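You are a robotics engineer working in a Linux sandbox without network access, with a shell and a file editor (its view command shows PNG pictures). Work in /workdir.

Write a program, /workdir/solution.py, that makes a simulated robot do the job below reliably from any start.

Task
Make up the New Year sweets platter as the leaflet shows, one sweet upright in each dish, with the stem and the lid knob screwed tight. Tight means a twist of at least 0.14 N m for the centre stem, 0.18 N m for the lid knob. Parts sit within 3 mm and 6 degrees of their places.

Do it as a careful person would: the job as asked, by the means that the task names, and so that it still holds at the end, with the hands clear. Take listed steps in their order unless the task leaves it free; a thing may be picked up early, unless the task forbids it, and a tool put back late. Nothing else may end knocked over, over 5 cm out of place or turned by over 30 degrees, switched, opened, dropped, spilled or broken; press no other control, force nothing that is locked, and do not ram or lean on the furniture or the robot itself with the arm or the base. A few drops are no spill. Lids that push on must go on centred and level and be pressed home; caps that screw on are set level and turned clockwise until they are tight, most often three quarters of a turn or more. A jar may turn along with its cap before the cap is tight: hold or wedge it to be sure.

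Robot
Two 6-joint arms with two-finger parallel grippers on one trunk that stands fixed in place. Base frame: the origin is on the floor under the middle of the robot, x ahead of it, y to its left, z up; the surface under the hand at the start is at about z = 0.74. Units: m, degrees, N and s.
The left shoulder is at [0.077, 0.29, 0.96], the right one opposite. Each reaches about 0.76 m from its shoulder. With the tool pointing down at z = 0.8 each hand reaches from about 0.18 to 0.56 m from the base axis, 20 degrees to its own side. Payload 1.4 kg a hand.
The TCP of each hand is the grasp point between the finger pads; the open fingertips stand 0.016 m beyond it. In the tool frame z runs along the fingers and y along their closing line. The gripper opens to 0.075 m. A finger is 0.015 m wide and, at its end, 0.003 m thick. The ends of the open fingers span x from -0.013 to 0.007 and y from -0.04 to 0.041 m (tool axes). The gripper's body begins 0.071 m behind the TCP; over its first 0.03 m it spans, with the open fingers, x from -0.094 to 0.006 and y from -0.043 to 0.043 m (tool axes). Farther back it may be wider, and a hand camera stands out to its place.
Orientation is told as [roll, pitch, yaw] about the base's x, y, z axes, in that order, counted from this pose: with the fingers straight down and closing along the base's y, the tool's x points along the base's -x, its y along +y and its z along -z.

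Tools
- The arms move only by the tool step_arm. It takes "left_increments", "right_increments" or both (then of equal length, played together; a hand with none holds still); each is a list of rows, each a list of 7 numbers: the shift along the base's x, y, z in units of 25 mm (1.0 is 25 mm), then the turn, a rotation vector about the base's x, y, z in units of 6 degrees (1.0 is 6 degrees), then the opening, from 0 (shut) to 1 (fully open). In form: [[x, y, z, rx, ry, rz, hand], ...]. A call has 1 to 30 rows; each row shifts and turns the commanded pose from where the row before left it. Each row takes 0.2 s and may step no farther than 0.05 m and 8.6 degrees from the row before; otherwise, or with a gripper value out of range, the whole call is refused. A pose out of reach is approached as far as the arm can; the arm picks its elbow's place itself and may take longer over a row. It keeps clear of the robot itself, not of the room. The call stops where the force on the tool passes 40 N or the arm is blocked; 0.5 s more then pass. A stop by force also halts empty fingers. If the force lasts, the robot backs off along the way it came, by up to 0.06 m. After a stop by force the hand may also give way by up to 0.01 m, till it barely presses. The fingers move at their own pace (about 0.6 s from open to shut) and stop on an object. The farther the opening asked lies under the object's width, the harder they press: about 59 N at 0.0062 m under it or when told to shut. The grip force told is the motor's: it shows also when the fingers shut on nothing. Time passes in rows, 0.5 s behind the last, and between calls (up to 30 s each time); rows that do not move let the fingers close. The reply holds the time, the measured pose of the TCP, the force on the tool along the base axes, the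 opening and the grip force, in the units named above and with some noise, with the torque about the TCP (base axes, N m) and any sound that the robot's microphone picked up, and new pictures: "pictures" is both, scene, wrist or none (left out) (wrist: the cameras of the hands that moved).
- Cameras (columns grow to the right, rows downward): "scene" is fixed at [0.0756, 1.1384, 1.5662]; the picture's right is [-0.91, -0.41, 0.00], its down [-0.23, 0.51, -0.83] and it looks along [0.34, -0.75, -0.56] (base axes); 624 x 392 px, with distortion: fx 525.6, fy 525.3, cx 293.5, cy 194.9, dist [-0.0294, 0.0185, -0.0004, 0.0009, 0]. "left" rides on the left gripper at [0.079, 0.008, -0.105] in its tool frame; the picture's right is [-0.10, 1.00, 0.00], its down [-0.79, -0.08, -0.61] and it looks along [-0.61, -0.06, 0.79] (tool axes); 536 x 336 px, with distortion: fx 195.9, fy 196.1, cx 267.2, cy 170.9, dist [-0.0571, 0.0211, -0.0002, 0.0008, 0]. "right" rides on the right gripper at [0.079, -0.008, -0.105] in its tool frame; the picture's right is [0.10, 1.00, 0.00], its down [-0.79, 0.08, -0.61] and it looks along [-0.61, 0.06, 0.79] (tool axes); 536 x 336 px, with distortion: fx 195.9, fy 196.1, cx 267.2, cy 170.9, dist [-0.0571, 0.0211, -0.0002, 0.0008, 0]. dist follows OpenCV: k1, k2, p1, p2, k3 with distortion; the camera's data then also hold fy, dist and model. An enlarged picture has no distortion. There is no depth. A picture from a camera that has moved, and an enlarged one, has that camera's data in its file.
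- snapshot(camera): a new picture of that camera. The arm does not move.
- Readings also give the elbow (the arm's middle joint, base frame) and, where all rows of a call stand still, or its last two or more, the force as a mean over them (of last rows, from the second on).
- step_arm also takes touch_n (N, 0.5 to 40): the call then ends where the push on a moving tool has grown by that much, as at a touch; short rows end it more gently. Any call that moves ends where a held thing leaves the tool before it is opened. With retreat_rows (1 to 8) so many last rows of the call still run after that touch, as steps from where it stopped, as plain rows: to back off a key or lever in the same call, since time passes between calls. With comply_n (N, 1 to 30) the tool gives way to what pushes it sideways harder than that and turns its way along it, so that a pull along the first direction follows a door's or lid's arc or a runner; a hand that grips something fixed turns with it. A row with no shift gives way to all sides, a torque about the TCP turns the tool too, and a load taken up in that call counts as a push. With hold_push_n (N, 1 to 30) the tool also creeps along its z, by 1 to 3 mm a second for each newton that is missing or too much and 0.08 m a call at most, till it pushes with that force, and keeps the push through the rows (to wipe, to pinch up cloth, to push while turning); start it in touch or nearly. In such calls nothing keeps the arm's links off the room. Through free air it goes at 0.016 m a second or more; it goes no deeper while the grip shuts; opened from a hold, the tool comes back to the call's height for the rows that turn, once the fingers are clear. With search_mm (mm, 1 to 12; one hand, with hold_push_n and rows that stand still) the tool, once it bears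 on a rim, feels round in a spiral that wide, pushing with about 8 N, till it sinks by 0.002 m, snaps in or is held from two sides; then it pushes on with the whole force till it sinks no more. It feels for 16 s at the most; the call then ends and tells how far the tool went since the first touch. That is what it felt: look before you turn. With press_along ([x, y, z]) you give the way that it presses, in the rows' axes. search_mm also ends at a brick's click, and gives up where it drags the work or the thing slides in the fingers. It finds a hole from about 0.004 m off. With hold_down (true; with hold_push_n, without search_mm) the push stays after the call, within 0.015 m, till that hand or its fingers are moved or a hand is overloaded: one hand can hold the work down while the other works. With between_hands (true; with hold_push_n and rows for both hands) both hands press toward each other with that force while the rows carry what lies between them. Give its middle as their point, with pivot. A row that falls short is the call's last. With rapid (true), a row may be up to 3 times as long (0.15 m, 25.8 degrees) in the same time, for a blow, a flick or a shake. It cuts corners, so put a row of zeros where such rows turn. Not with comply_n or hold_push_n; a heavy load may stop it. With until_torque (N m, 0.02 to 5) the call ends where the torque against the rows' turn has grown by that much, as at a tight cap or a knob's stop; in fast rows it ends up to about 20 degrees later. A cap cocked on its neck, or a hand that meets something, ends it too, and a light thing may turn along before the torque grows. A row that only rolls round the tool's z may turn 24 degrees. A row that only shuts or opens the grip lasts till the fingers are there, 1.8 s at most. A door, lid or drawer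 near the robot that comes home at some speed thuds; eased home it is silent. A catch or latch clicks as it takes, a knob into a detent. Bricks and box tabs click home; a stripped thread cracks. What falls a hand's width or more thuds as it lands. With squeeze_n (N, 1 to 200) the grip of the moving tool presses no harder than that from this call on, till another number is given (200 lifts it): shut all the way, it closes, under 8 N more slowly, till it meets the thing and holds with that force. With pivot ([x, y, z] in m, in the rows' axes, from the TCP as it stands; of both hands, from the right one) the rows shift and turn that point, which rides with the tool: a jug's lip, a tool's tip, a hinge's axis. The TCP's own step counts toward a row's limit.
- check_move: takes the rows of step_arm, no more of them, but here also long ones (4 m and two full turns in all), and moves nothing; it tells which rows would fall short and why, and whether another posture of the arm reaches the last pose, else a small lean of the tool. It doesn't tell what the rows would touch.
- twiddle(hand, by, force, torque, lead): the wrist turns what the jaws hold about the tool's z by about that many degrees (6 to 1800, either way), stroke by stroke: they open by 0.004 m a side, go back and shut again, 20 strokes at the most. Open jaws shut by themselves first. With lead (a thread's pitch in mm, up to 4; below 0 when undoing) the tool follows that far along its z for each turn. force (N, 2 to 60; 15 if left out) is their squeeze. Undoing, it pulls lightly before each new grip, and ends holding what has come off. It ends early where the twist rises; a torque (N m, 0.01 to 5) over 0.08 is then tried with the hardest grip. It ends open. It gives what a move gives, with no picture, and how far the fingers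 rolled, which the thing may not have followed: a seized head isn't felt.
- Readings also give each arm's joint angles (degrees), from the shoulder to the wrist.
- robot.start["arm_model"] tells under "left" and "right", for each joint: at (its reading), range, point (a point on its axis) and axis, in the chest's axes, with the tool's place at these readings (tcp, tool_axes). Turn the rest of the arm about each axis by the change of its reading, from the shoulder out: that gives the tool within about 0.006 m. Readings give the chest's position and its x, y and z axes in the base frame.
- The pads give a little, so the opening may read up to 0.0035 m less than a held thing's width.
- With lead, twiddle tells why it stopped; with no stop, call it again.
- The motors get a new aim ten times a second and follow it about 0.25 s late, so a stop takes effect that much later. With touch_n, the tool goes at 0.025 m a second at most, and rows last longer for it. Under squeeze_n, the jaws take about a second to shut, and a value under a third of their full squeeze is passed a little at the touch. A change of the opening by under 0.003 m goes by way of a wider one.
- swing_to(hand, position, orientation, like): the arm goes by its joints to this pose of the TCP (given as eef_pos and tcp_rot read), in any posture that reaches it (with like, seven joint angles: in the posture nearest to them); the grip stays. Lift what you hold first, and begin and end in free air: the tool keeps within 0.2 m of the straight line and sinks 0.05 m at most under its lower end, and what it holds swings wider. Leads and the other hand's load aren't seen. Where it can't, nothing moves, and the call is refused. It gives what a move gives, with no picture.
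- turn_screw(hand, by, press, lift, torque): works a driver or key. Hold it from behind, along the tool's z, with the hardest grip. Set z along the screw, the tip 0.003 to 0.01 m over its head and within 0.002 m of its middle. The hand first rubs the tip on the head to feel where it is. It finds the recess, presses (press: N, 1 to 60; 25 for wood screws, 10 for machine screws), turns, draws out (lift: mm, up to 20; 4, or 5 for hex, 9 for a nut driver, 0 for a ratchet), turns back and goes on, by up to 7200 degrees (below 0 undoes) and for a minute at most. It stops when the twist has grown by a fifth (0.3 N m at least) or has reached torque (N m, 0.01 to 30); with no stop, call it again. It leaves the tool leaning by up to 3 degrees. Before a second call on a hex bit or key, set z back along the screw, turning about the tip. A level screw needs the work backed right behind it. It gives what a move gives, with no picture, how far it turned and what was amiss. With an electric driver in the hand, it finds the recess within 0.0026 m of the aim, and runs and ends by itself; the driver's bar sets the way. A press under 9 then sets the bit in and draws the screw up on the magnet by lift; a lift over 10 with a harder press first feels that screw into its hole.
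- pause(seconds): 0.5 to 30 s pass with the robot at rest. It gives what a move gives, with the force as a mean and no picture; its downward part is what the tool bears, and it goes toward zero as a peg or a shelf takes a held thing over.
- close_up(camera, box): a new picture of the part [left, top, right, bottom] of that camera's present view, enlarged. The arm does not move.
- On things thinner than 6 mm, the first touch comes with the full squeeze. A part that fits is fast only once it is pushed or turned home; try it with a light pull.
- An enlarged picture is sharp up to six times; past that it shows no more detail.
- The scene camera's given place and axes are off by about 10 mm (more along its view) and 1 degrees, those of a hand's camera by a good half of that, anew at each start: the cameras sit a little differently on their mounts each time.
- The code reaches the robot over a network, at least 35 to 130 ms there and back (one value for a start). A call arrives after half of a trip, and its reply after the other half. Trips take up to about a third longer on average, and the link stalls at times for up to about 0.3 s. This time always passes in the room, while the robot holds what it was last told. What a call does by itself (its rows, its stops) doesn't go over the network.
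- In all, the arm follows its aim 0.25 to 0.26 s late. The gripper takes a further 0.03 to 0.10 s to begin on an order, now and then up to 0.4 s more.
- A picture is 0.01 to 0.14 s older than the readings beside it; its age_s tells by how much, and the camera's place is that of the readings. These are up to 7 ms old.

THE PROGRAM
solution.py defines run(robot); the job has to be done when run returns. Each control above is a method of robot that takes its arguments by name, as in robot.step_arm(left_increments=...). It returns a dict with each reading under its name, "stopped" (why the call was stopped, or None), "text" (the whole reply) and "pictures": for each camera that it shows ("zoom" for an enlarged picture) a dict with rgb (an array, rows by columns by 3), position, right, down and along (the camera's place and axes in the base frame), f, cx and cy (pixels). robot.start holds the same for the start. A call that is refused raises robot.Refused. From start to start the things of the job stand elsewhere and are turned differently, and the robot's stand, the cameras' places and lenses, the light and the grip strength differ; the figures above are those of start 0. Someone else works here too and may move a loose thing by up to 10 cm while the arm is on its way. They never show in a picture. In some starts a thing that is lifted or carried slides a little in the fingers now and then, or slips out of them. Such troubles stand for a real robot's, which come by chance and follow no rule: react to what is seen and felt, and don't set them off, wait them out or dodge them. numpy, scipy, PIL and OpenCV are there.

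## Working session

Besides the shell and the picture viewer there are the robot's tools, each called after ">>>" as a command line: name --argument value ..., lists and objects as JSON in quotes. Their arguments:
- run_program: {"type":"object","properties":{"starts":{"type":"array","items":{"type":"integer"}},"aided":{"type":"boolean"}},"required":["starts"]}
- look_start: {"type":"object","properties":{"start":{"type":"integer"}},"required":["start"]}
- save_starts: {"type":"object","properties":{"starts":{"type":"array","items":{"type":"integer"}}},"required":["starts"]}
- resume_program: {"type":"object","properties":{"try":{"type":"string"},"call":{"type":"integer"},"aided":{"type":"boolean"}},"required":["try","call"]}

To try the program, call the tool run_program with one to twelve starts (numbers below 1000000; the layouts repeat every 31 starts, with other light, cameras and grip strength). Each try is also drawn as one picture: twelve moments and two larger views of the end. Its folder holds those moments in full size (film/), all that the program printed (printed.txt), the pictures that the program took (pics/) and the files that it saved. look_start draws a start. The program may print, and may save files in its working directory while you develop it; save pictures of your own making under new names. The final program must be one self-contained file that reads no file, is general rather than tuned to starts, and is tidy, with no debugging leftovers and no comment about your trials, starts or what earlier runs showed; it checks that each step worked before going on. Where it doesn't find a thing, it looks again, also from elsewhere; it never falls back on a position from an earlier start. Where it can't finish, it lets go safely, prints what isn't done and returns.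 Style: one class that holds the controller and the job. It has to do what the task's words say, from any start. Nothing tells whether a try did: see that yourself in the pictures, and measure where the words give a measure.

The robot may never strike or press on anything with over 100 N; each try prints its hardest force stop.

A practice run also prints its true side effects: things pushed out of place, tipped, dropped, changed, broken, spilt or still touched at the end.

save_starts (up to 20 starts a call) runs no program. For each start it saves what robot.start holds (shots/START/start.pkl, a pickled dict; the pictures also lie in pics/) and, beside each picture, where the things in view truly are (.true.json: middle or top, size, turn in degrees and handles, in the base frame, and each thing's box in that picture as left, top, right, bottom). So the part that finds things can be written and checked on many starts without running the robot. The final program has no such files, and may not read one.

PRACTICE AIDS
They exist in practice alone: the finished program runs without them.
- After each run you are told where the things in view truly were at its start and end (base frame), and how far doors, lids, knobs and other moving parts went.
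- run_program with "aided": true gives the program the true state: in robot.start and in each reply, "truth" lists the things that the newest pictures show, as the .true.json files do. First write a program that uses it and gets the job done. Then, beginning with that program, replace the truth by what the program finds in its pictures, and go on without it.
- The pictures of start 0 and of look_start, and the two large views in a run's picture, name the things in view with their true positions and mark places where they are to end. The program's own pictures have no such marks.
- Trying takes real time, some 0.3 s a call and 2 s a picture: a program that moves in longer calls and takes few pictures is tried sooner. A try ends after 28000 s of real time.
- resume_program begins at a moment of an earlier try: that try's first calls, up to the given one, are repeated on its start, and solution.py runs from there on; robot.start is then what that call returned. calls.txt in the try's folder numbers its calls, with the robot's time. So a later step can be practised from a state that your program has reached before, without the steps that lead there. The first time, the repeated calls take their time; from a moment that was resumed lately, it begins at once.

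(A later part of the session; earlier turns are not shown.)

```bash
cd /workdir; cat src/a_geometry.py; cat src/b_shapes.py
```

```text
"""Makes up the New Year sweets platter, guided by the two hand cameras."""
from itertools import product
from types import SimpleNamespace

import cv2
import numpy as np

# ---------------------------------------------------------------- geometry

DEG = np.pi / 180
UP = np.array([0.0, 0.0, 1.0])
TABLE = 0.74


def rotation(vector):
    return cv2.Rodrigues(np.array(vector, float))[0]


def turn_of(R):
    return cv2.Rodrigues(np.array(R, float))[0].ravel()


def rx(angle):
    return rotation([angle, 0, 0])


def ry(angle):
    return rotation([0, angle, 0])


def rz(angle):
    return rotation([0, 0, angle])


def pose(position=(0, 0, 0), R=np.eye(3)):
    T = np.eye(4)
    T[:3, :3], T[:3, 3] = R, position
    return T


def inverse(T):
    return pose(-T[:3, :3].T @ T[:3, 3], T[:3, :3].T)


def apply(T, points):
    return np.asarray(points) @ T[:3, :3].T + T[:3, 3]


def moved(T, step):
    """T shifted by step[:3] and turned about its own origin by step[3:], in the outer axes."""
    return pose(T[:3, 3] + step[:3], rotation(step[3:]) @ T[:3, :3])


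def step_between(A, B):
    return np.r_[B[:3, 3] - A[:3, 3], turn_of(B[:3, :3] @ A[:3, :3].T)]


def raised(T, height):
    return pose(T[:3, 3] + height * UP, T[:3, :3])


def standing(xy, yaw=0.0):
    return pose([*xy, TABLE], rz(yaw))


def heading(T):
    return np.arctan2(T[1, 0] - T[0, 1], T[0, 0] + T[1, 1])


def lean_of(T):
    return np.arccos(np.clip(T[2, 2], -1, 1))


def apart(A, B):
    """The level distance between two poses."""
    return np.linalg.norm(A[:2, 3] - B[:2, 3])


def wrapped(angle, period=2 * np.pi):
    return (angle + period / 2) % period - period / 2


def unit(v):
    return v / np.linalg.norm(v, axis=-1, keepdims=True)


def skew(v):
    return np.array([[0, -v[2], v[1]], [v[2], 0, -v[0]], [-v[1], v[0], 0]])


# ---------------------------------------------------------------- the arms

SIDES = {"left": 1.0, "right": -1.0}
DOWN = np.diag([-1.0, 1.0, -1.0])
WRIST_TO_TCP = np.array([0.044, 0.0, 0.1663])
UPPER_ARM, FOREARM, WRIST_DROP = 0.264, np.array([0.245, 0.0, 0.06]), 0.074
JOINT_LOW = np.array([-148, -88, 24, -88, 2, -118]) * DEG
JOINT_HIGH = np.array([173, 118, 175, 88, 178, 118]) * DEG
LINK_MASSES = np.array([1.4, 1.0, 0.45, 0.4, 0.7])


def arm_base(side):
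    return np.array([0.06, 0.3 * SIDES[side], 0.96])


def bearing(side, T):
    x, y = T[:2, 3] - arm_base(side)[:2]
    return np.arctan2(y, x)


def chain(side, q):
    """The tool's pose, and a point on and the direction of each joint's axis."""
    s, base = SIDES[side], arm_base(side)
    swing = rz(-s * q[0])
    shoulder = base + 0.02 * swing[:, 0]
    elbow = shoulder + UPPER_ARM * (swing @ ry(q[1]))[:, 2]
    wrist = elbow + swing @ ry(q[1] + q[2] - np.pi / 2) @ FOREARM
    pitched = swing @ ry(q[1] + q[2] + q[3] - np.pi)
    hand = wrist - WRIST_DROP * pitched[:, 2]
    leant = pitched @ rx(s * (q[4] - np.pi / 2))
    R = leant @ rz(s * q[5]) @ DOWN
    points = np.array([base, shoulder, elbow, wrist, hand, hand])
    axes = np.array([-s * UP, swing[:, 1], swing[:, 1], swing[:, 1], s * pitched[:, 0], s * leant[:, 2]])
    return pose(hand + R @ WRIST_TO_TCP, R), points, axes


def forward(side, q):
    return chain(side, q)[0]


def jacobian(side, q, point):
    """How a body that rides on the tool shifts at this point, and turns, with each joint."""
    _, points, axes = chain(side, q)
    return np.vstack([np.cross(axes, point - points).T, axes.T])


def joints_at(side, T, straightest=0.0):
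    """The joint angles for a tool pose; where it is too far, the elbow goes as straight as allowed."""
    s, R = SIDES[side], T[:3, :3]
    hand = T[:3, 3] - R @ WRIST_TO_TCP - arm_base(side)
    swing = np.arctan2(hand[1], hand[0])
    M = rz(-swing) @ R @ DOWN
    pitch = np.arctan2(M[0, 2], M[2, 2])
    out = np.hypot(hand[0], hand[1]) - 0.02 + WRIST_DROP * np.sin(pitch)
    up = hand[2] + WRIST_DROP * np.cos(pitch)
    a, b, crook = UPPER_ARM, np.linalg.norm(FOREARM), np.arctan2(FOREARM[2], FOREARM[0])
    bend = max(straightest - crook, np.arccos(np.clip((out * out + up * up - a * a - b * b) / (2 * a * b), -1, 1)))
    shoulder = np.arctan2(out, up) - np.arctan2(b * np.sin(bend), a + b * np.cos(bend))
    elbow = bend + crook
    return np.array([-s * swing, shoulder, elbow, pitch + np.pi - shoulder - elbow,
                     np.pi / 2 - s * np.arcsin(np.clip(M[1, 2], -1, 1)), s * np.arctan2(M[1, 0], M[1, 1])])


def joint_room(q):
    return min((q - JOINT_LOW).min(), (JOINT_HIGH - q).min())


def gravity_torques(side, q):
    T, points, axes = chain(side, q)
    centres = np.vstack([(points[1:5] + points[2:]) / 2, points[5] + 0.06 * T[:3, 2]])
    weights = np.triu(np.ones((6, 5)), -1) * LINK_MASSES * 9.81
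    levers = weights @ centres - weights.sum(1)[:, None] * points
    return (axes * np.cross(levers, -UP)).sum(1)


def read_pose(reply, side):
    roll, pitch, yaw = np.array(reply[side + "_tcp_rot"]) * DEG
    return pose(reply[side + "_eef_pos"], rz(yaw) @ ry(pitch) @ rx(roll) @ DOWN)


def read_joints(reply, side):
    """The joint readings, with their rounding evened out by the tool's pose."""
    q = np.delete(reply[side + "_joint angles"], 2) * DEG
    T = forward(side, q)
    weight = 1 / np.repeat([1.5e-4, 7e-4], 3)
    A = np.vstack([jacobian(side, q, T[:3, 3]) * weight[:, None], np.eye(6) / 6e-4])
    b = np.r_[step_between(T, read_pose(reply, side)) * weight, np.zeros(6)]
    return q + np.linalg.lstsq(A, b, rcond=None)[0]


def tool_axes(yaw, tilt=0.0):
    """Fingers down and closing level, leant by tilt so that they point out along yaw."""
    return rz(yaw) @ ry(-tilt) @ DOWN


def sweep(side, A, B):
    """Tool poses from A to B that swing round the shoulder and keep a held thing level."""
    base, ends = arm_base(side)[:2], []
    for T in (A, B):
        x, y = T[:2, 3] - base
        swing, twist = np.arctan2(y, x), heading(T[:3, :3] @ DOWN)
        lean = turn_of(rz(-twist) @ T[:3, :3] @ DOWN)
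        ends.append(np.r_[swing, np.hypot(x, y), T[2, 3], swing + wrapped(twist - swing), lean])
    count = int(np.linalg.norm((ends[1] - ends[0]) / [0.07, 0.035, 0.035, 0.13, 0.13, 0.13, 0.13])) + 2
    return [pose([*(base + out * rz(swing)[:2, 0]), z], rz(twist) @ rotation(lean) @ DOWN)
            for swing, out, z, twist, *lean in np.linspace(*ends, count)]


# The readings come from the motors. The tool lies off them by the gears' give and play, which are
# the robot's own, and by errors that are measured anew each time: the joints' zeros (0:6), the
# camera's seat (6:12) and the arm's seat (12:17).
GIVE = np.array([0, 0.048, 0, 0.62, 1.68, 0]) * DEG
PLAY = np.array([0.18, 0.089, 0.034, 0.058, 0.086, 0.1]) * DEG
ERROR_MEANS = np.r_[np.zeros(16), -1.0 * DEG]
ERROR_SPREADS = np.r_[[3 * DEG] * 6, [0.008] * 3, [0.6 * DEG] * 3, [0.012] * 3, 0.3 * DEG, 0.45 * DEG]
ERROR_DRIFTS = np.r_[[0.04 * DEG] * 6, np.zeros(11)]


def arm_seat(side, errors):
    base = pose(arm_base(side))
    return moved(base, np.r_[errors[12:17], 0]) @ inverse(base)


def true_tool(side, bent, errors):
    """The tool's true pose for joint readings that give and play have been added to."""
    return arm_seat(side, errors) @ forward(side, bent + errors[:6])


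def sensitivity(side, bent, errors, mount, point):
    """How a thing that the camera sees at this point seems to shift and turn with each error."""
    tool = true_tool(side, bent, errors)

    def about(centre):
        return np.block([[np.eye(3), skew(centre - point)], [np.zeros((3, 3)), np.eye(3)]])

    return np.hstack([jacobian(side, bent + errors[:6], apply(inverse(arm_seat(side, errors)), point)),
                      about(apply(tool, mount[:3, 3] + errors[6:9])) @ np.kron(np.eye(2), tool[:3, :3]),
                      about(arm_base(side))[:, :5]])


def rough_readings(side, T, errors):
    return joints_at(side, inverse(arm_seat(side, errors)) @ T, JOINT_LOW[2] + errors[2] + 2 * DEG) - errors[:6]


def readings_for(side, T, errors):
    """The joint readings at which the tool truly has this pose, or comes near it."""
    q = rough_readings(side, T, errors)
    return np.clip(q - GIVE * gravity_torques(side, q), JOINT_LOW + 1.5 * DEG, JOINT_HIGH - 1.5 * DEG)


def friction_lag(side, q):
    """How far a joint's aim must lead it to make it move."""
    return np.array([0.36, 0.3 + 0.105 * abs(gravity_torques(side, q)[1]), 0.95, 0.8, 0.72, 0.68]) * DEG


# ---------------------------------------------------------------- the things and the hand
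# A thing's frame has its origin under its middle, with z up. A dish's x points to its curved wall,
# an ingot's x along its length and the platter's x through a bay that takes a cream dish.

PLATTER_RADIUS, RIM_BORE, RIM_TOP, RIB_TOP, FLOOR, HUB_TOP = 0.1189, 0.1108, 0.0157, 0.0142, 0.006, 0.0115
DISH_ARC, DISH_MIDDLE, DISH_FLAT, DISH_GAP, DISH_WALL, DISH_TOP = 0.1074, 0.0655, 0.0236, 0.0021, 0.0026, 0.024
LID_TOP, BOSS_TOP, STUD_LENGTH, THREAD_LENGTH = 0.038, 0.051, 0.0125, 0.004
LEAFLET_FOOT = np.array([[0.15, 0.21, 0], [0, 0.21, 0], [0, -0.21, 0], [0.15, -0.21, 0]])
DISHES, SWEETS, SMALL = ("cream", "green"), ("jelly", "ingot"), ("jelly", "ingot", "stem", "knob")

# socket: the height of the part that meets its seat first; leeway: how far off it may land and still go in;
# folds: in how many turns it looks the same; patch: the tint, radius and height of its telling colour.
KINDS = {key: SimpleNamespace(name=name, count=count, radius=radius, socket=socket, leeway=leeway, folds=folds,
                              patch=patch)
         for key, name, count, radius, socket, leeway, folds, patch in [
    ("platter", "platter", 1, 0.119, 0, 0.003, 6, ("red", 0.11, 0.01)),
    ("stem", "centre stem", 1, 0.013, 0, 0.0009, 24, ("gold", 0.014, 0.022)),
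    ("cream", "cream dish", 3, 0.058, 0, 0.0014, 1, ("pale", 0.04, 0.015)),
    ("green", "green dish", 3, 0.058, 0, 0.0014, 1, ("green", 0.04, 0.015)),
    ("jelly", "jelly cup", 3, 0.022, 0, 0.003, 24, ("gold", 0.018, 0.025)),
    ("ingot", "chocolate ingot", 3, 0.024, 0, 0.003, 2, ("gold", 0.018, 0.016)),
    ("lid", "lid", 1, 0.118, LID_TOP, 0.0015, 24, ("red", 0.014, 0.046)),
    ("knob", "lid knob", 1, 0.014, 0, 0.0009, 24, ("gold", 0.014, 0.013))]}

# Mixes of red, green and blue that rise into a thing, whatever lies behind it.
RED, GOLD, WHITE = (0.7, -0.7, 0), (0, 1, -1.3), (-0.3, 0.3, 1)
GREEN, ORANGE, GREY = (-1, 0.8, 0.2), (0.7, 0, -1), (-1, -0.5, 2)
LIGHT, DARK, LIT_RED, LIT_GREEN = (0.4, 0.7, 0.7), (-0.4, -0.7, -0.7), (1, -0.2, -0.2), (0.2, 1, 0.6)


def ring(radius, z, across=None, corners=48):
    a = np.linspace(0, 2 * np.pi, corners + 1)
    return np.c_[radius * np.cos(a), (across or radius) * np.sin(a), np.full(len(a), z)]


def dome(radius, z0, z1):
    return [ring(radius * np.cos(a), z0 + (z1 - z0) * np.sin(a)) for a in (0, 0.3, 0.6, 0.9, 1.2, 1.5)]


def petal(inset, z):
    """A dish's outline, anticlockwise."""
    radius, flat, gap = DISH_ARC - inset, DISH_FLAT + inset, DISH_GAP + inset
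    half = (flat / 2 - gap) / np.cos(30 * DEG)
    a = np.linspace(-1, 1, 25) * (30 * DEG - np.arcsin(gap / radius))
    xy = np.vstack([[flat, -half], np.c_[radius * np.cos(a), radius * np.sin(a)], [flat, half], [flat, -half]])
    return np.c_[xy - [DISH_MIDDLE, 0], np.full(len(xy), z)]


def trace(line, count):
    """Evenly spaced points along a line of corners, and its direction at each."""
    s = np.r_[0, np.cumsum(np.linalg.norm(np.diff(line, axis=0), axis=1))]
    at = (np.arange(count) + 0.5) / count * s[-1]
    ahead, here, behind = (np.transpose([np.interp(at + d * s[-1] / count, s, c) for c in line.T])
                           for d in (0.3, 0, -0.3))
    return here, unit(ahead - behind)


def crease(line, count, colour, sign=1, facing=(-2, 2)):
    """Edge rows along a level line: point, direction, the way the colour rises, the colour,
    and the range in which the line's right-hand side must face the eye for the edge to show."""
    points, along = trace(line, count)
    return np.c_[points, along, sign * np.cross(UP, along), np.tile(np.r_[colour, facing], (count, 1))]


def lump(lines, colour, count):
    """A convex body whose outline is an edge."""
    return np.vstack(lines), colour, count


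# A finger's cuts: tool z, its two edges in x, its inner and outer face beyond half the opening.
FINGER = np.array([[0.016, 0.0052, -0.0069, 0.0003, 0.0029], [-0.007, 0.006, -0.0255, 0.0003, 0.0062],
                   [-0.032, 0.006, -0.0524, 0.003, 0.02], [-0.06, 0.006, -0.08, 0.003, 0.03]])


def finger_lumps(width, pieces=3):
    cuts = [[[x, width / 2 + y, z] for x, y in product(sizes[:2], sizes[2:])] for z, *sizes in FINGER]
    return [np.vstack(cuts[k:k + 2]) * [1, side, 1] for k in range(pieces) for side in (1, -1)]


def hand_points(width):
    """Points all over the hand and its camera, in the tool's frame."""
    def block(*spans, pitch=0.011):
        axes = [np.linspace(low, high, int((high - low) / pitch) + 2) for low, high in spans]
        return np.stack(np.meshgrid(*axes), -1).reshape(-1, 3)

    cuts = [[np.interp(-z, -FINGER[:, 0], sizes) for sizes in FINGER.T] for z in np.arange(0.016, -0.06, -0.005)]
    finger = np.vstack([block((x1, x0), (y0, y1), (z, z), pitch=0.007) for z, x0, x1, y0, y1 in cuts])
    finger += [0, width / 2, 0]
    half = max(0.05, width / 2 + 0.033)
    return np.vstack([finger, finger * [1, -1, 1], block((-0.094, 0.006), (-half, half), (-0.07, -0.06)),
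                      block((-0.075, -0.013), (-0.031, 0.031), (-0.2, -0.08), pitch=0.03),
                      block((0.0, 0.102), (-0.023, 0.023), (-0.133, -0.103), pitch=0.016)])


def looks():
    """For each kind, its creases and its lumps."""
    rim, bore = petal(0, DISH_TOP), petal(DISH_WALL, DISH_TOP)
    edge, turned_to, turned_away = ring(PLATTER_RADIUS, RIM_TOP, corners=120), (0.15, 2), (-2, -0.1)
    ribs = [crease(np.array([[r0, y, RIB_TOP], [r1, y, RIB_TOP]]) @ rz(a).T, 12, LIGHT, 1, turned_to)
            for a in np.arange(30, 360, 60) * DEG for r0, r1, y in ((0.026, 0.1, -0.0004), (0.1, 0.026, 0.0004))]
    return dict(
        platter=([crease(edge, 110, RED, 1, (-2, 0.05)), crease(edge, 110, LIT_RED, 1, (0.2, 2)),
                  crease(ring(RIM_BORE, RIM_TOP, corners=120), 90, LIGHT, -1, (-2, -0.2)),
                  crease(ring(0.0201, HUB_TOP), 24, LIGHT, 1, turned_to), *ribs], []),
        cream=([crease(rim, 80, WHITE), crease(bore, 70, LIGHT, -1, turned_away)], []),
        green=([crease(rim, 80, GREEN, 1, (-2, 0.1)), crease(rim, 80, LIT_GREEN, 1, (0.1, 2)),
                crease(bore, 70, LIT_GREEN, -1, turned_away), crease(petal(0, 0), 40, GREEN, 1, turned_to)], []),
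        jelly=([crease(ring(0.022, 0.032), 36, WHITE), crease(ring(0.0182, 0.032), 30, ORANGE)],
               [lump([ring(0.0146, 0), ring(0.0195, 0.03)], ORANGE, 40),
                lump([ring(0.022, 0.032), ring(0.022, 0.031)], None, 0)]),
        ingot=([], [lump([ring(0.0168, 0, 0.0111), ring(0.021, 0.0167, 0.0139)], GOLD, 50),
                    lump([ring(0.024, 0.0202, 0.0165), ring(0.0213, 0.0222, 0.0149)], GOLD, 60),
                    lump(dome(0.0108, 0.0202, 0.031), GOLD, 30)]),
        knob=([], [lump([ring(0.0134, 0), ring(0.0134, 0.0125), *dome(0.012, 0.0125, 0.024)], GOLD, 60)]),
        stem=([], [lump([ring(0.0121, 0), ring(0.0121, 0.0378)], GOLD, 60),
                   lump([ring(0.0026, 0.038), ring(0.0026, 0.0655), ring(0.0015, 0.0675)], GREY, 24)]),
        lid=([crease(ring(0.0039, BOSS_TOP), 10, RED, -1)],
             [lump([ring(0.015, LID_TOP), ring(0.015, BOSS_TOP)], RED, 36)]),
        skirt=([], [lump([ring(r, z, corners=120) for r, z in ((0.1179, 0), (0.1179, 0.0337), (0.109, LID_TOP))],
                         GREY, 90)]),
        leaflet=([crease(LEAFLET_FOOT, 120, GREY)], []),
        fingers=([], [lump([piece], DARK, 50) for piece in finger_lumps(0.075)]))


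def reliefs():
    """For each kind, level lines with their width as seen from above; no width means filled."""
    dish = [(petal(0, 0.003), 0), (petal(DISH_WALL / 2, DISH_TOP), DISH_WALL)]
    ribs = [(np.array([[0, 0, RIB_TOP], [RIM_BORE, 0, RIB_TOP]]) @ rz(a).T, 0.003) for a in np.arange(30, 360, 60) * DEG]
    return dict(platter=[(ring(PLATTER_RADIUS, FLOOR), 0), (ring(0.115, RIM_TOP), 0.008), (ring(0.003, 0.024), 0), *ribs],
                cream=dish, green=dish, jelly=[(ring(0.022, 0.032), 0)],
                ingot=[(ring(0.024, 0.022, 0.0165), 0), (ring(0.011, 0.031), 0)], knob=[(ring(0.014, 0.026), 0)],
                stem=[(ring(0.0124, 0.038), 0), (ring(0.003, 0.068), 0)],
                lid=[(ring(0.118, LID_TOP), 0), (ring(0.015, BOSS_TOP), 0)])


LOOKS, RELIEFS = looks(), reliefs()


def body_points(kind):
    """Points round a thing's top and foot."""
    top = np.vstack([trace(line, 40)[0] for line, _ in RELIEFS[kind]])
    return np.vstack([top, top * [1, 1, 0]])


def contours(eye, lumps):
    """Edge rows along the outline that a union of convex lumps shows to the eye."""
    ahead = unit(-eye)
    across = unit(np.cross(ahead, [0.01, 0.02, 1]))
    axes = np.c_[across, np.cross(ahead, across), ahead]

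    def flat(points):
        p = (points - eye) @ axes
        return p[:, :2] / np.maximum(p[:, 2:], 1e-3)

    hulls = [p[cv2.convexHull(np.float32(1000 * flat(p)), returnPoints=False)[:, 0]] for p, _, _ in lumps]
    hulls = [np.vstack([h, h[:1]]) for h in hulls]
    rows = []
    for hull, (body, colour, count) in zip(hulls, lumps):
        if colour is None:
            continue
        points, along = trace(hull, count)
        shown = np.ones(count, bool)
        for other in (flat(h) for h in hulls if h is not hull):
            sides, offsets = unit(np.diff(other, axis=0)), flat(points)[:, None] - other[:-1]
            shown &= (sides[:, 0] * offsets[..., 1] - sides[:, 1] * offsets[..., 0]).min(1) < -0.001
        rows.append(np.c_[points, along, unit(body.mean(0) - points), np.tile(colour, (count, 1))][shown])
    return rows


def edges(parts, eye):
    """The edges that a rigid group of (look, pose) shows to an eye, both in the group's frame."""
    rows = []
    for look, T in parts:
        (creases, lumps), own_eye = LOOKS[look], apply(inverse(T), eye)
        found = contours(own_eye, lumps) if lumps else []
        if creases:
            c = np.vstack(creases)
            facing = (np.cross(c[:, 3:6], UP) * unit(own_eye - c[:, :3])).sum(1)
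            found.append(c[(facing > c[:, 12]) & (facing <= c[:, 13]), :12])
        e = np.vstack(found)
        rows.append(np.c_[apply(T, e[:, :3]), e[:, 3:6] @ T[:3, :3].T, e[:, 6:9] @ T[:3, :3].T, e[:, 9:]])
    return np.vstack(rows)


def alone(kind):
    return [(look, np.eye(4)) for look in (("lid", "skirt") if kind == "lid" else (kind,))]
```

```bash
cd /workdir; sed -n 1,400p src/e_job.py
```

```text
# ---------------------------------------------------------------- the job

ORDER = ("stem", "cream", "green", "jelly", "ingot", "lid", "knob")
TWISTS = dict(stem=0.40, knob=0.44)  # as read, which includes some 0.15 N m of the wrist's friction
HOVER, STROKE = 0.05, 50 * DEG
PLATTER_HANDY = np.array([0.41, 0.03])
STIFFNESS = np.array([80, 80, 80, 10, 10, 10])
# For the left hand: x, y, height over the table, yaw, tilt. The right hand mirrors them.
PARKING = (0.25, 0.335, 0.22, 10, 10)
LOOKOUTS = [(0.30, 0.14, 0.23, -10, 10), (0.42, 0.08, 0.16, -75, 10), (0.44, 0.12, 0.16, 20, 25),
            (0.45, 0.22, 0.18, -30, 40), (0.48, 0.33, 0.20, 15, 35), (0.34, 0.34, 0.20, 55, 15),
            (0.46, 0.30, 0.15, -70, 0), (0.30, 0.30, 0.16, -15, -5)]
LEAST_MATCH = dict(platter=0.4, cream=0.5, green=0.5, jelly=0.5, ingot=0.35, stem=0.35, lid=0.35, knob=0.35)


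class Job:
    """Raises RuntimeError for a mishap that another try may mend, LookupError where none can."""

    def __init__(self, robot):
        self.robot, self.arms, self.seats = robot, {}, seats()
        for side in SIDES:
            T, picture = read_pose(robot.start, side), robot.start["pictures"][side]
            self.arms[side] = SimpleNamespace(
                side=side, aim=T, q=read_joints(robot.start, side), play=np.zeros(6), boost=np.full((6, 2), 1.4),
                opening=0.075, width=0.075, twist=0.0, thing=None, held=None, move=None, parked=False,
                errors=ERROR_MEANS.copy(), expected=ERROR_MEANS.copy(), doubt=np.diag(ERROR_SPREADS ** 2),
                mount=inverse(T) @ camera_pose(picture), lens=lens_of(picture))
        self.things = [SimpleNamespace(number=number, kind=kind, T=None, lost=True, seated=None, done=False, tight=False)
                       for number, kind in enumerate(k for k in KINDS for _ in range(KINDS[k].count))]
        self.platter, self.table, self.room = self.things[0], None, np.full(MAP_SIZE, TABLE, np.float32)
        self.note(robot.start)

    # ------------------------------------------------------------ moving an arm

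    def note(self, reply):
        for side, arm in self.arms.items():
            q = read_joints(reply, side)
            arm.play = np.clip(arm.play - (q - arm.q), -PLAY, PLAY)
            arm.q, arm.width, arm.twist = q, reply[side + "_grip_width"], reply[side + "_ft_torque"][2]

    def bent(self, arm, q):
        return q + arm.play + GIVE * gravity_torques(arm.side, q)

    def tool(self, arm):
        return true_tool(arm.side, self.bent(arm, arm.q), arm.errors)

    def send(self, arm, aims, may_stop=False, **options):
        """Gives the arm these joint aims in turn. Tells why it stopped, if it may and did."""
        rows, poses = [], [arm.aim]
        for q in aims:
            step = step_between(poses[-1], forward(arm.side, q))
            parts = int(max(np.linalg.norm(step[:3]) / 0.049, np.linalg.norm(step[3:]) / (8.5 * DEG))) + 1
            for _ in range(parts):
                poses.append(moved(poses[-1], step / parts))
                rows.append([*(step / parts / np.repeat([0.025, 6 * DEG], 3)).tolist(), float(arm.opening / 0.075)])
        for k in range(0, len(rows), 30):
            reply = self.robot.step_arm(**{arm.side + "_increments": rows[k:k + 30]}, **options)
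            self.note(reply)
            arm.aim = read_pose(reply, arm.side) if reply["stopped"] else poses[min(k + 30, len(rows))]
            if reply["stopped"] and not may_stop:
                raise RuntimeError(reply["stopped"])
            if reply["stopped"]:
                return reply["stopped"]

    def leading(self, arm, path):
        """Aims that lead the joints along a path by as much as their friction holds them back."""
        return [q + friction_lag(arm.side, q) * np.clip((q - before) * len(path) / (0.25 * DEG), -1, 1)
                for before, q in zip([arm.q] + path, path)]

    def follow(self, arm, path, free=True):
        """Takes the joints along a path. What a move through free air misses is made up for in later ones."""
        aims = self.leading(arm, path)
        self.send(arm, aims + [aims[-1]] * 2 + [path[-1]])
        miss = step_between(arm.aim, forward(arm.side, arm.q))
        if free and np.linalg.norm(miss[:3]) < 0.012:
            arm.aim = moved(arm.aim, 0.35 * miss)

    def glide(self, arm, T, pace=0.012, free=True):
        start = self.tool(arm)
        step = step_between(start, T)
        count = int(max(np.linalg.norm(step[:3]) / pace, np.linalg.norm(step[3:]) / (6 * DEG))) + 1
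        self.follow(arm, [readings_for(arm.side, moved(start, step * (k + 1) / count), arm.errors)
                          for k in range(count)], free)

    def travel(self, arm, T):
        """Goes to T, as low as the hand and its load can pass over everything, with the other arm out of the way."""
        for other in self.arms.values():
            if other is not arm and not other.parked:
                self.park(other)
        self.cross(arm, T)
        arm.parked = False

    def cross(self, arm, T):
        points = hand_points(max(arm.opening, arm.width))
        if arm.thing:
            points = np.vstack([points, apply(arm.held, body_points(arm.thing.kind))])
        start, ground = self.tool(arm), self.ground(0.02)
        way = sweep(arm.side, start, T)
        level = max(P[2, 3] + 0.02 - clearance(ground, apply(P, points)) for P in way)
        way = [raised(P, max(0, level - P[2, 3])) for P in way]
        up, down = (np.arange(0.015, P[2, 3] - Q[2, 3], 0.02) for P, Q in ((way[0], start), (way[-1], T)))
        way = [raised(start, h) for h in up] + way + [raised(T, h) for h in down[::-1]] + [T]
        self.follow(arm, [readings_for(arm.side, P, arm.errors) for P in way])

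    def posture(self, arm, x, y, height, yaw, tilt):
        s = SIDES[arm.side]
        return pose([x, s * y, TABLE + height], tool_axes(s * yaw * DEG, tilt * DEG))

    def park(self, arm):
        self.cross(arm, self.posture(arm, *PARKING))
        arm.parked = True

    def grip(self, arm, opening, squeeze=None):
        self.send(arm, [arm.q])
        arm.opening = opening
        row = [0.0] * 6 + [float(opening / 0.075)]
        self.note(self.robot.step_arm(**{arm.side + "_increments": [row, row]}, **({"squeeze_n": squeeze} if squeeze else {})))

    def joint_rates(self, arm, point):
        return jacobian(arm.side, arm.q + arm.errors[:6], point - arm.errors[12:15])

    def trim(self, arm, point, goal, within, landing=False):
        """Brings a point of the tool over goal by small kicks of the wrist, which stick least.
        For a landing it allows for the arc on which the shoulder will then lower the point."""
        for _ in range(10):
            here = apply(self.tool(arm), point)
            J = self.joint_rates(arm, here)
            miss = (goal - here)[:2] - landing * J[:2, 1] / J[2, 1] * (goal - here)[2]
            if np.linalg.norm(miss) < within:
                return
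            change, before = np.r_[0, 0, 0, np.linalg.solve(J[:2, 3:5], miss), 0], arm.q
            change *= np.abs(change) * np.linalg.norm(J[:2], axis=0) > within / 2
            change, way = np.clip(change, -1.5 * DEG, 1.5 * DEG), (np.arange(6), np.int32(change > 0))
            kick = np.sign(change) * arm.boost[way] * friction_lag(arm.side, arm.q) + 2.5 * change
            self.send(arm, [arm.q + kick, arm.q + change])
            share = (arm.q - before) * change / np.maximum(change ** 2, 1e-12)
            arm.boost[way] = np.clip(arm.boost[way] + (change != 0) * np.clip(0.3 * (0.9 - share), -0.3, 0.25), 0.8, 2.6)

    def nod(self, arm, point, z):
        """Takes a point of the tool to the height z, or onto what lies between, by the shoulder alone."""
        here, shoulder = apply(self.tool(arm), point), np.eye(6)[1]
        turn, lag = (z - here[2]) / self.joint_rates(arm, here)[2, 1], friction_lag(arm.side, arm.q)
        self.send(arm, [arm.q + shoulder * (np.sign(turn) * lag + turn * share) for share in (0.2, 0.4, 0.6, 0.8, 1, 1)])

    def wrist_path(self, arm, poses):
        """Joint angles that turn the tool through these poses while the shoulder and the elbow stand still."""
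        q, path, joints = arm.q.copy(), [], [0, 3, 4, 5]
        weight = 1 / np.array([0.0003, 0.0003, 0.003, 1.5 * DEG, 1.5 * DEG, DEG])
        for T in poses:
            for _ in range(3):
                now = true_tool(arm.side, q + GIVE * gravity_torques(arm.side, q), arm.errors)
                J = jacobian(arm.side, q + arm.errors[:6], now[:3, 3] - arm.errors[12:15])[:, joints]
                q[joints] += np.linalg.lstsq(J * weight[:, None], step_between(now, T) * weight, rcond=None)[0]
            path.append(q.copy())
        return path

    # ------------------------------------------------------------ seeing

    def resting(self, but=None):
        held = [arm.thing for arm in self.arms.values()]
        return [t for t in self.things if not t.lost and not any(t is h for h in held + [but])]

    def ground(self, margin, but=None):
        return np.maximum(self.room, height_map(self.resting(but), margin))

    def set_camera(self, view):
        view.tool = true_tool(view.arm.side, view.bent, view.arm.errors)
        view.T = view.tool @ moved(view.arm.mount, view.arm.errors[6:12])

    def view_of(self, arm, picture):
        view = SimpleNamespace(
            arm=arm, image=cv2.GaussianBlur(np.float32(picture["rgb"]), (0, 0), 0.6),
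            bent=self.bent(arm, joints_at(arm.side, camera_pose(picture) @ inverse(arm.mount))), **lens_of(picture))
        self.set_camera(view)
        view.free = beside_hand(view, view.tool, arm.width)
        return view

    def look(self, arm, around=None):
        """A picture from the arm's camera: the whole of it, or enlarged round these points."""
        if around is None:
            return self.view_of(arm, self.robot.snapshot(camera=arm.side)["pictures"][arm.side])
        whole = SimpleNamespace(T=self.tool(arm) @ moved(arm.mount, arm.errors[6:12]), **arm.lens)
        pixels = project(whole, around)
        box = np.r_[np.clip(pixels.min(0) - 12, 0, whole.size - 60), np.clip(pixels.max(0) + 12, 60, whole.size)]
        return self.view_of(arm, self.robot.close_up(camera=arm.side, box=box.astype(int).tolist())["pictures"]["zoom"])

    def parts(self, thing):
        dishes = [(t.kind, t.seated) for t in self.things if t.kind in DISHES and t.done]
        return alone(thing.kind) + (dishes if thing is self.platter else [])

    def cover(self, view, but):
        """For each pixel, the height of the top of the other things that lie there."""
        bodies = [apply(t.T, body_points(t.kind)) for t in self.resting(but) if t.kind not in ("platter", "lid")]
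        if view.arm.thing and view.arm.thing is not but and view.arm.thing.kind != "lid":
            bodies.append(apply(view.tool @ view.arm.held, body_points(view.arm.thing.kind)))
        cover = np.zeros(view.image.shape[:2], np.float32)
        for points in sorted(bodies, key=lambda p: p[:, 2].max()):
            if ((points - view.T[:3, 3]) @ view.T[:3, 2]).min() > 0.03:
                paint(view, cover, points, float(points[:, 2].max()), 1)
        return cover

    def measure(self, view, thing, T, spread, reach, turns=(0,)):
        """The fit of a thing within about reach of T, or None if the picture doesn't show it there."""
        parts = self.parts(thing)
        if sample(view.free, project(view, apply(T, body_points(thing.kind)))[None]).mean() < 0.25:
            return None
        cover = self.cover(view, thing)
        best = fit(view, parts, T, spread, 0.003, cover)
        if best.match < 0.8:
            best = max(best, fit_nearby(view, parts, T, turns, reach, spread, cover) or best, key=lambda f: f.match)
        return best if best.match > LEAST_MATCH[thing.kind] and best.shown > 0.25 else None

    def sightings(self, view, reach, farthest):
        """Sightings of the things that stand on the table itself."""
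        self.set_camera(view)
        found = []
        for thing in self.resting():
            if thing.T[2, 3] == TABLE and np.linalg.norm(thing.T[:3, 3] - view.T[:3, 3]) < farthest:
                lean = 0.001 if thing.kind in SMALL else 0.02
                turns = [a + b for a in ((0, 120, 240) if thing.kind in DISHES else (0,))
                         for b in ((-10, 0, 10) if KINDS[thing.kind].folds < 24 else (0,))]
                fitted = self.measure(view, thing, thing.T, [0.006] * 3 + [lean, lean, yaw_spread(thing.kind)],
                                      reach, np.array(turns) * DEG)
                found += [sighting(view, thing, fitted)] if fitted else []
        return found

    def adjust(self, sightings, keep):
        """Solves for the arms' errors and the places of the things on the table that suit these sightings best."""
        slots = {side: np.arange(17) + 17 * k for k, side in enumerate(self.arms)}
        things = {s.thing.number: s.thing for s in sightings}
        slots.update({number: np.arange(3) + 34 + 3 * k for k, number in enumerate(things)})
        for tolerance in (1e4, 300, 30, 12, 12):
            H, b = np.eye(34 + 3 * len(things)) * 10, np.zeros(34 + 3 * len(things))
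            for side, arm in self.arms.items():
                H[np.ix_(slots[side], slots[side])] = np.linalg.inv(arm.doubt)
                b[slots[side]] = np.linalg.solve(arm.doubt, arm.expected - arm.errors)
            for s in sightings:
                self.set_camera(s.view)
                arm, seen, axes = s.view.arm, s.view.T @ s.T, np.kron(np.eye(2), s.view.T[:3, :3])
                miss, weight = step_between(seen, s.thing.T), axes @ s.weight @ axes.T
                weight /= 1 + miss @ weight @ miss / tolerance
                J = np.hstack([sensitivity(arm.side, s.view.bent, arm.errors, arm.mount, s.thing.T[:3, 3]), -np.eye(6)[:, [0, 1, 5]]])
                at = np.r_[slots[arm.side], slots[s.thing.number]]
                H[np.ix_(at, at)] += J.T @ weight @ J
                b[at] += J.T @ weight @ miss
            step = np.linalg.solve(H, b)
            for side, arm in self.arms.items():
                arm.errors = arm.errors + step[slots[side]]
            for number, thing in things.items():
                x, y, yaw = step[slots[number]]
                thing.T = standing(thing.T[:2, 3] + [x, y], heading(thing.T) + yaw * (KINDS[thing.kind].folds < 24))
        for side, arm in self.arms.items() if keep else ():
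            arm.expected, arm.doubt = arm.errors, np.linalg.inv(H)[np.ix_(slots[side], slots[side])]
        for thing in self.things:
            thing.T = thing.T if thing.seated is None else self.platter.T @ thing.seated

    def refresh(self, view, reach=0.012):
        """Updates what this picture shows of the things on the table and of the arm's errors. Tells what was seen."""
        view.arm.doubt = view.arm.doubt + np.diag(ERROR_DRIFTS ** 2)
        found = self.sightings(view, reach, 0.36)
        self.adjust(found, keep=True)
        self.set_camera(view)
        return {s.thing.number for s in found}

    def check_fingers(self, arm):
        """Finds the camera's seat on the hand from the outline of the open fingers."""
        view = self.look(arm, apply(self.tool(arm), np.vstack(finger_lumps(0.075, 2))))
        view.free = np.pad(np.ones(np.subtract(view.free.shape, 4), np.float32), 2)
        fingers = alone("fingers")
        guesses = [pose(view.tool[:3, 3] + d * view.T[:3, 2], view.tool[:3, :3]) for d in (-0.012, 0, 0.012)]
        fitted = max((fit(view, fingers, T, [0.008] * 3 + [0.012] * 3, 0.007) for T in guesses), key=lambda f: f.match)
        if fitted.match > 0.5:
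            J = sensitivity(arm.side, view.bent, arm.errors, arm.mount, fitted.T[:3, 3]) * (np.arange(17) // 6 == 1)
            noise = np.linalg.inv(fitted.information + np.eye(6)) + np.diag(np.square([0.0005] * 3 + [0.01] * 3))
            gain = arm.doubt @ J.T @ np.linalg.inv(J @ arm.doubt @ J.T + noise)
            arm.expected = arm.errors = arm.errors + gain @ step_between(fitted.T, view.tool)
            arm.doubt = arm.doubt - gain @ J @ arm.doubt

    def platter_in(self, view, near, reach):
        """The platter's fit, from a guess that may be well off, also in height."""
        parts = self.parts(self.platter)
        guesses = [moved(near, np.array([0, 0, z, 0, 0, a * DEG])) for z in (-0.02, 0, 0.02) for a in (-15, 0, 15)]
        T, _ = search(view, parts, guesses, reach, 0.003)
        for slack in (0.008, 0.003):
            fitted = fit(view, parts, T, [0.02] * 3 + [0.08, 0.08, 0.2], slack)
            T = fitted.T
        return fitted if fitted.match > 0.5 and fitted.shown > 0.35 else None

    def survey(self):
        """Looks the table over with both hands, which also tells their errors."""
        views = []
        for arm in self.arms.values():
            for k, lookout in enumerate(LOOKOUTS):
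                self.travel(arm, self.posture(arm, *lookout))
                if k in (0, 5):
                    self.check_fingers(arm)
                views.append(self.look(arm))
        self.make_out(views)
        for thing in self.things:
            self.find(thing)
        feet = np.vstack([apply(t.T, body_points(t.kind)) for t in self.things])
        self.table = cv2.convexHull(np.float32(feet[:, :2]))
        return True

    def make_out(self, views):
        """Finds the platter in the views, then by its help the rest, and from all of it the arms' errors."""
        found = []
        for view in views:
            self.set_camera(view)
            fits = [self.platter_in(view, pose(place), 0.05) for place in patches(view, "platter")[:1]]
            found += [(view, f) for f in fits if f and abs(heading(f.T)) < 30 * DEG]
        if not found:
            raise LookupError("no platter in sight")
        self.platter.T, self.platter.lost = standing(np.median([f.T[:2, 3] for _, f in found], axis=0)), False
        self.adjust([sighting(view, self.platter, f) for view, f in found], keep=False)
        self.room = leaflet_room(self.leaflet_in(views))
        seen = [(kind, f) for view in views for kind in ORDER for f in candidates(view, kind, self.room)]
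        votes = [sum(g.match ** 8 for other, g in seen if other == kind and apart(f.T, g.T) < 0.015
                     and abs(wrapped(heading(f.T) - heading(g.T), 2 * np.pi / KINDS[kind].folds)) < 20 * DEG)
                 + 0.1 * f.match for kind, f in seen]
        for k in np.argsort(votes)[::-1]:
            kind, f = seen[k]
            missing = [t for t in self.things if t.kind == kind and t.lost]
            if missing and votes[k] > 0.25 and all(apart(f.T, t.T) > 0.02 + 0.5 * (KINDS[kind].radius + KINDS[t.kind].radius)
                                                   for t in self.resting()):
                missing[0].T, missing[0].lost = standing(f.T[:2, 3], heading(f.T)), False
        for reach, keep in ((0.012, False), (0.004, True)):
            self.adjust([s for view in views for s in self.sightings(view, reach, 0.5)], keep)
        self.room = leaflet_room(self.leaflet_in(views))

    def leaflet_in(self, views):
        """The place of the leaflet's foot, which lies behind the platter."""
        guess, information, pull = standing(self.platter.T[:2, 3] + [0.155, 0]), np.eye(2) / 0.01 ** 2, np.zeros(2)
        for view in views:
            self.set_camera(view)
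            f = fit(view, alone("leaflet"), guess, [0.01, 0.01] + [1e-4] * 4, 0.015, self.cover(view, None))
            if f.match > 0.4:
                information, pull = information + f.information[:2, :2], pull + f.information[:2, :2] @ (f.T - guess)[:2, 3]
        return standing(guess[:2, 3] + np.linalg.solve(information, pull))

    def lookouts(self, near):
        """Arms and poses to look from: first round this place, if there is one, then all over the table."""
        arms = list(self.arms.values())
        if near is not None:
            arms.sort(key=lambda arm: apart(near, pose(arm_base(arm.side))) + 0.08 * arm.parked)
            x, y = near[:2, 3] - arm_base(arms[0].side)[:2]
            for back, height, turn in ((0.06, 0.14, 0), (0.03, 0.16, 50), (0.03, 0.16, -50), (0.14, 0.2, 0)):
                swing, out = np.arctan2(y, x), np.clip(np.hypot(x, y) - back, 0.2, 0.5)
                place = arm_base(arms[0].side)[:2] + out * rz(swing)[:2, 0]
                yield arms[0], pose([*place, TABLE + height], tool_axes(swing + turn * DEG, (out - 0.2) * 100 * DEG))
        for arm, lookout in product(arms, LOOKOUTS):
            yield arm, self.posture(arm, *lookout)

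    def find(self, thing):
        """Looks for a thing, if it is lost, from one place after another."""
        for arm, T in self.lookouts(thing.T) if thing.lost else ():
            arm.opening = arm.opening if arm.thing else 0.075
            self.travel(arm, T)
            view = self.look(arm)
            self.refresh(view)
            if self.recognise(view, thing):
                return
        if thing.lost:
            raise LookupError(f"a {KINDS[thing.kind].name} is not to be found")

    def recognise(self, view, thing):
        if thing is self.platter:
            fits = [f for f in [self.platter_in(view, thing.T, 0.12)] if f]
        else:
            peers = [t for t in self.resting() if (t.kind in SMALL) == (thing.kind in SMALL) and t is not self.platter]
            fits = [f for f in candidates(view, thing.kind, self.room) if f.match > 0.72
                    and all(apart(f.T, t.T) > 0.03 for t in peers)]
        if fits:
            T = max(fits, key=lambda f: f.match).T
            aloft = thing is not self.platter and apart(T, self.platter.T) < PLATTER_RADIUS
            thing.T, thing.lost = raised(standing(T[:2, 3], heading(T)), aloft * (FLOOR + 0.002)), False
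        return not thing.lost

    def lose(self, thing, why):
        thing.lost = True
        raise RuntimeError(f"the {KINDS[thing.kind].name} {why}")

    # ------------------------------------------------------------ planning

    def strain(self, arm, T, hand, ground, rise=HOVER):
        """How awkward it is to come down to this tool pose; inf if it is out of reach or the hand won't fit."""
        room, elbow = np.inf, np.inf
        for P in (T, raised(T, rise)):
            q = rough_readings(arm.side, P, arm.errors)
            room, elbow = min(room, joint_room(q)), min(elbow, q[2])
            if room < 4 * DEG:
                return np.inf
        if clearance(ground, apply(T, hand)) < 0.001:
            return np.inf
        return max(0, 55 - elbow / DEG) / 25 + max(0, 15 - room / DEG) / 10

    def stances(self, kind, T, ground, leaving, among=None):
        """For each arm and grasp that can take a thing at T (or leave it there): the strain, and T turned to suit."""
        folds, found = 1 if kind == "platter" else KINDS[kind].folds, {}
        turned = [T @ pose(R=rz(2 * np.pi * k / folds)) for k in range(folds)]
```

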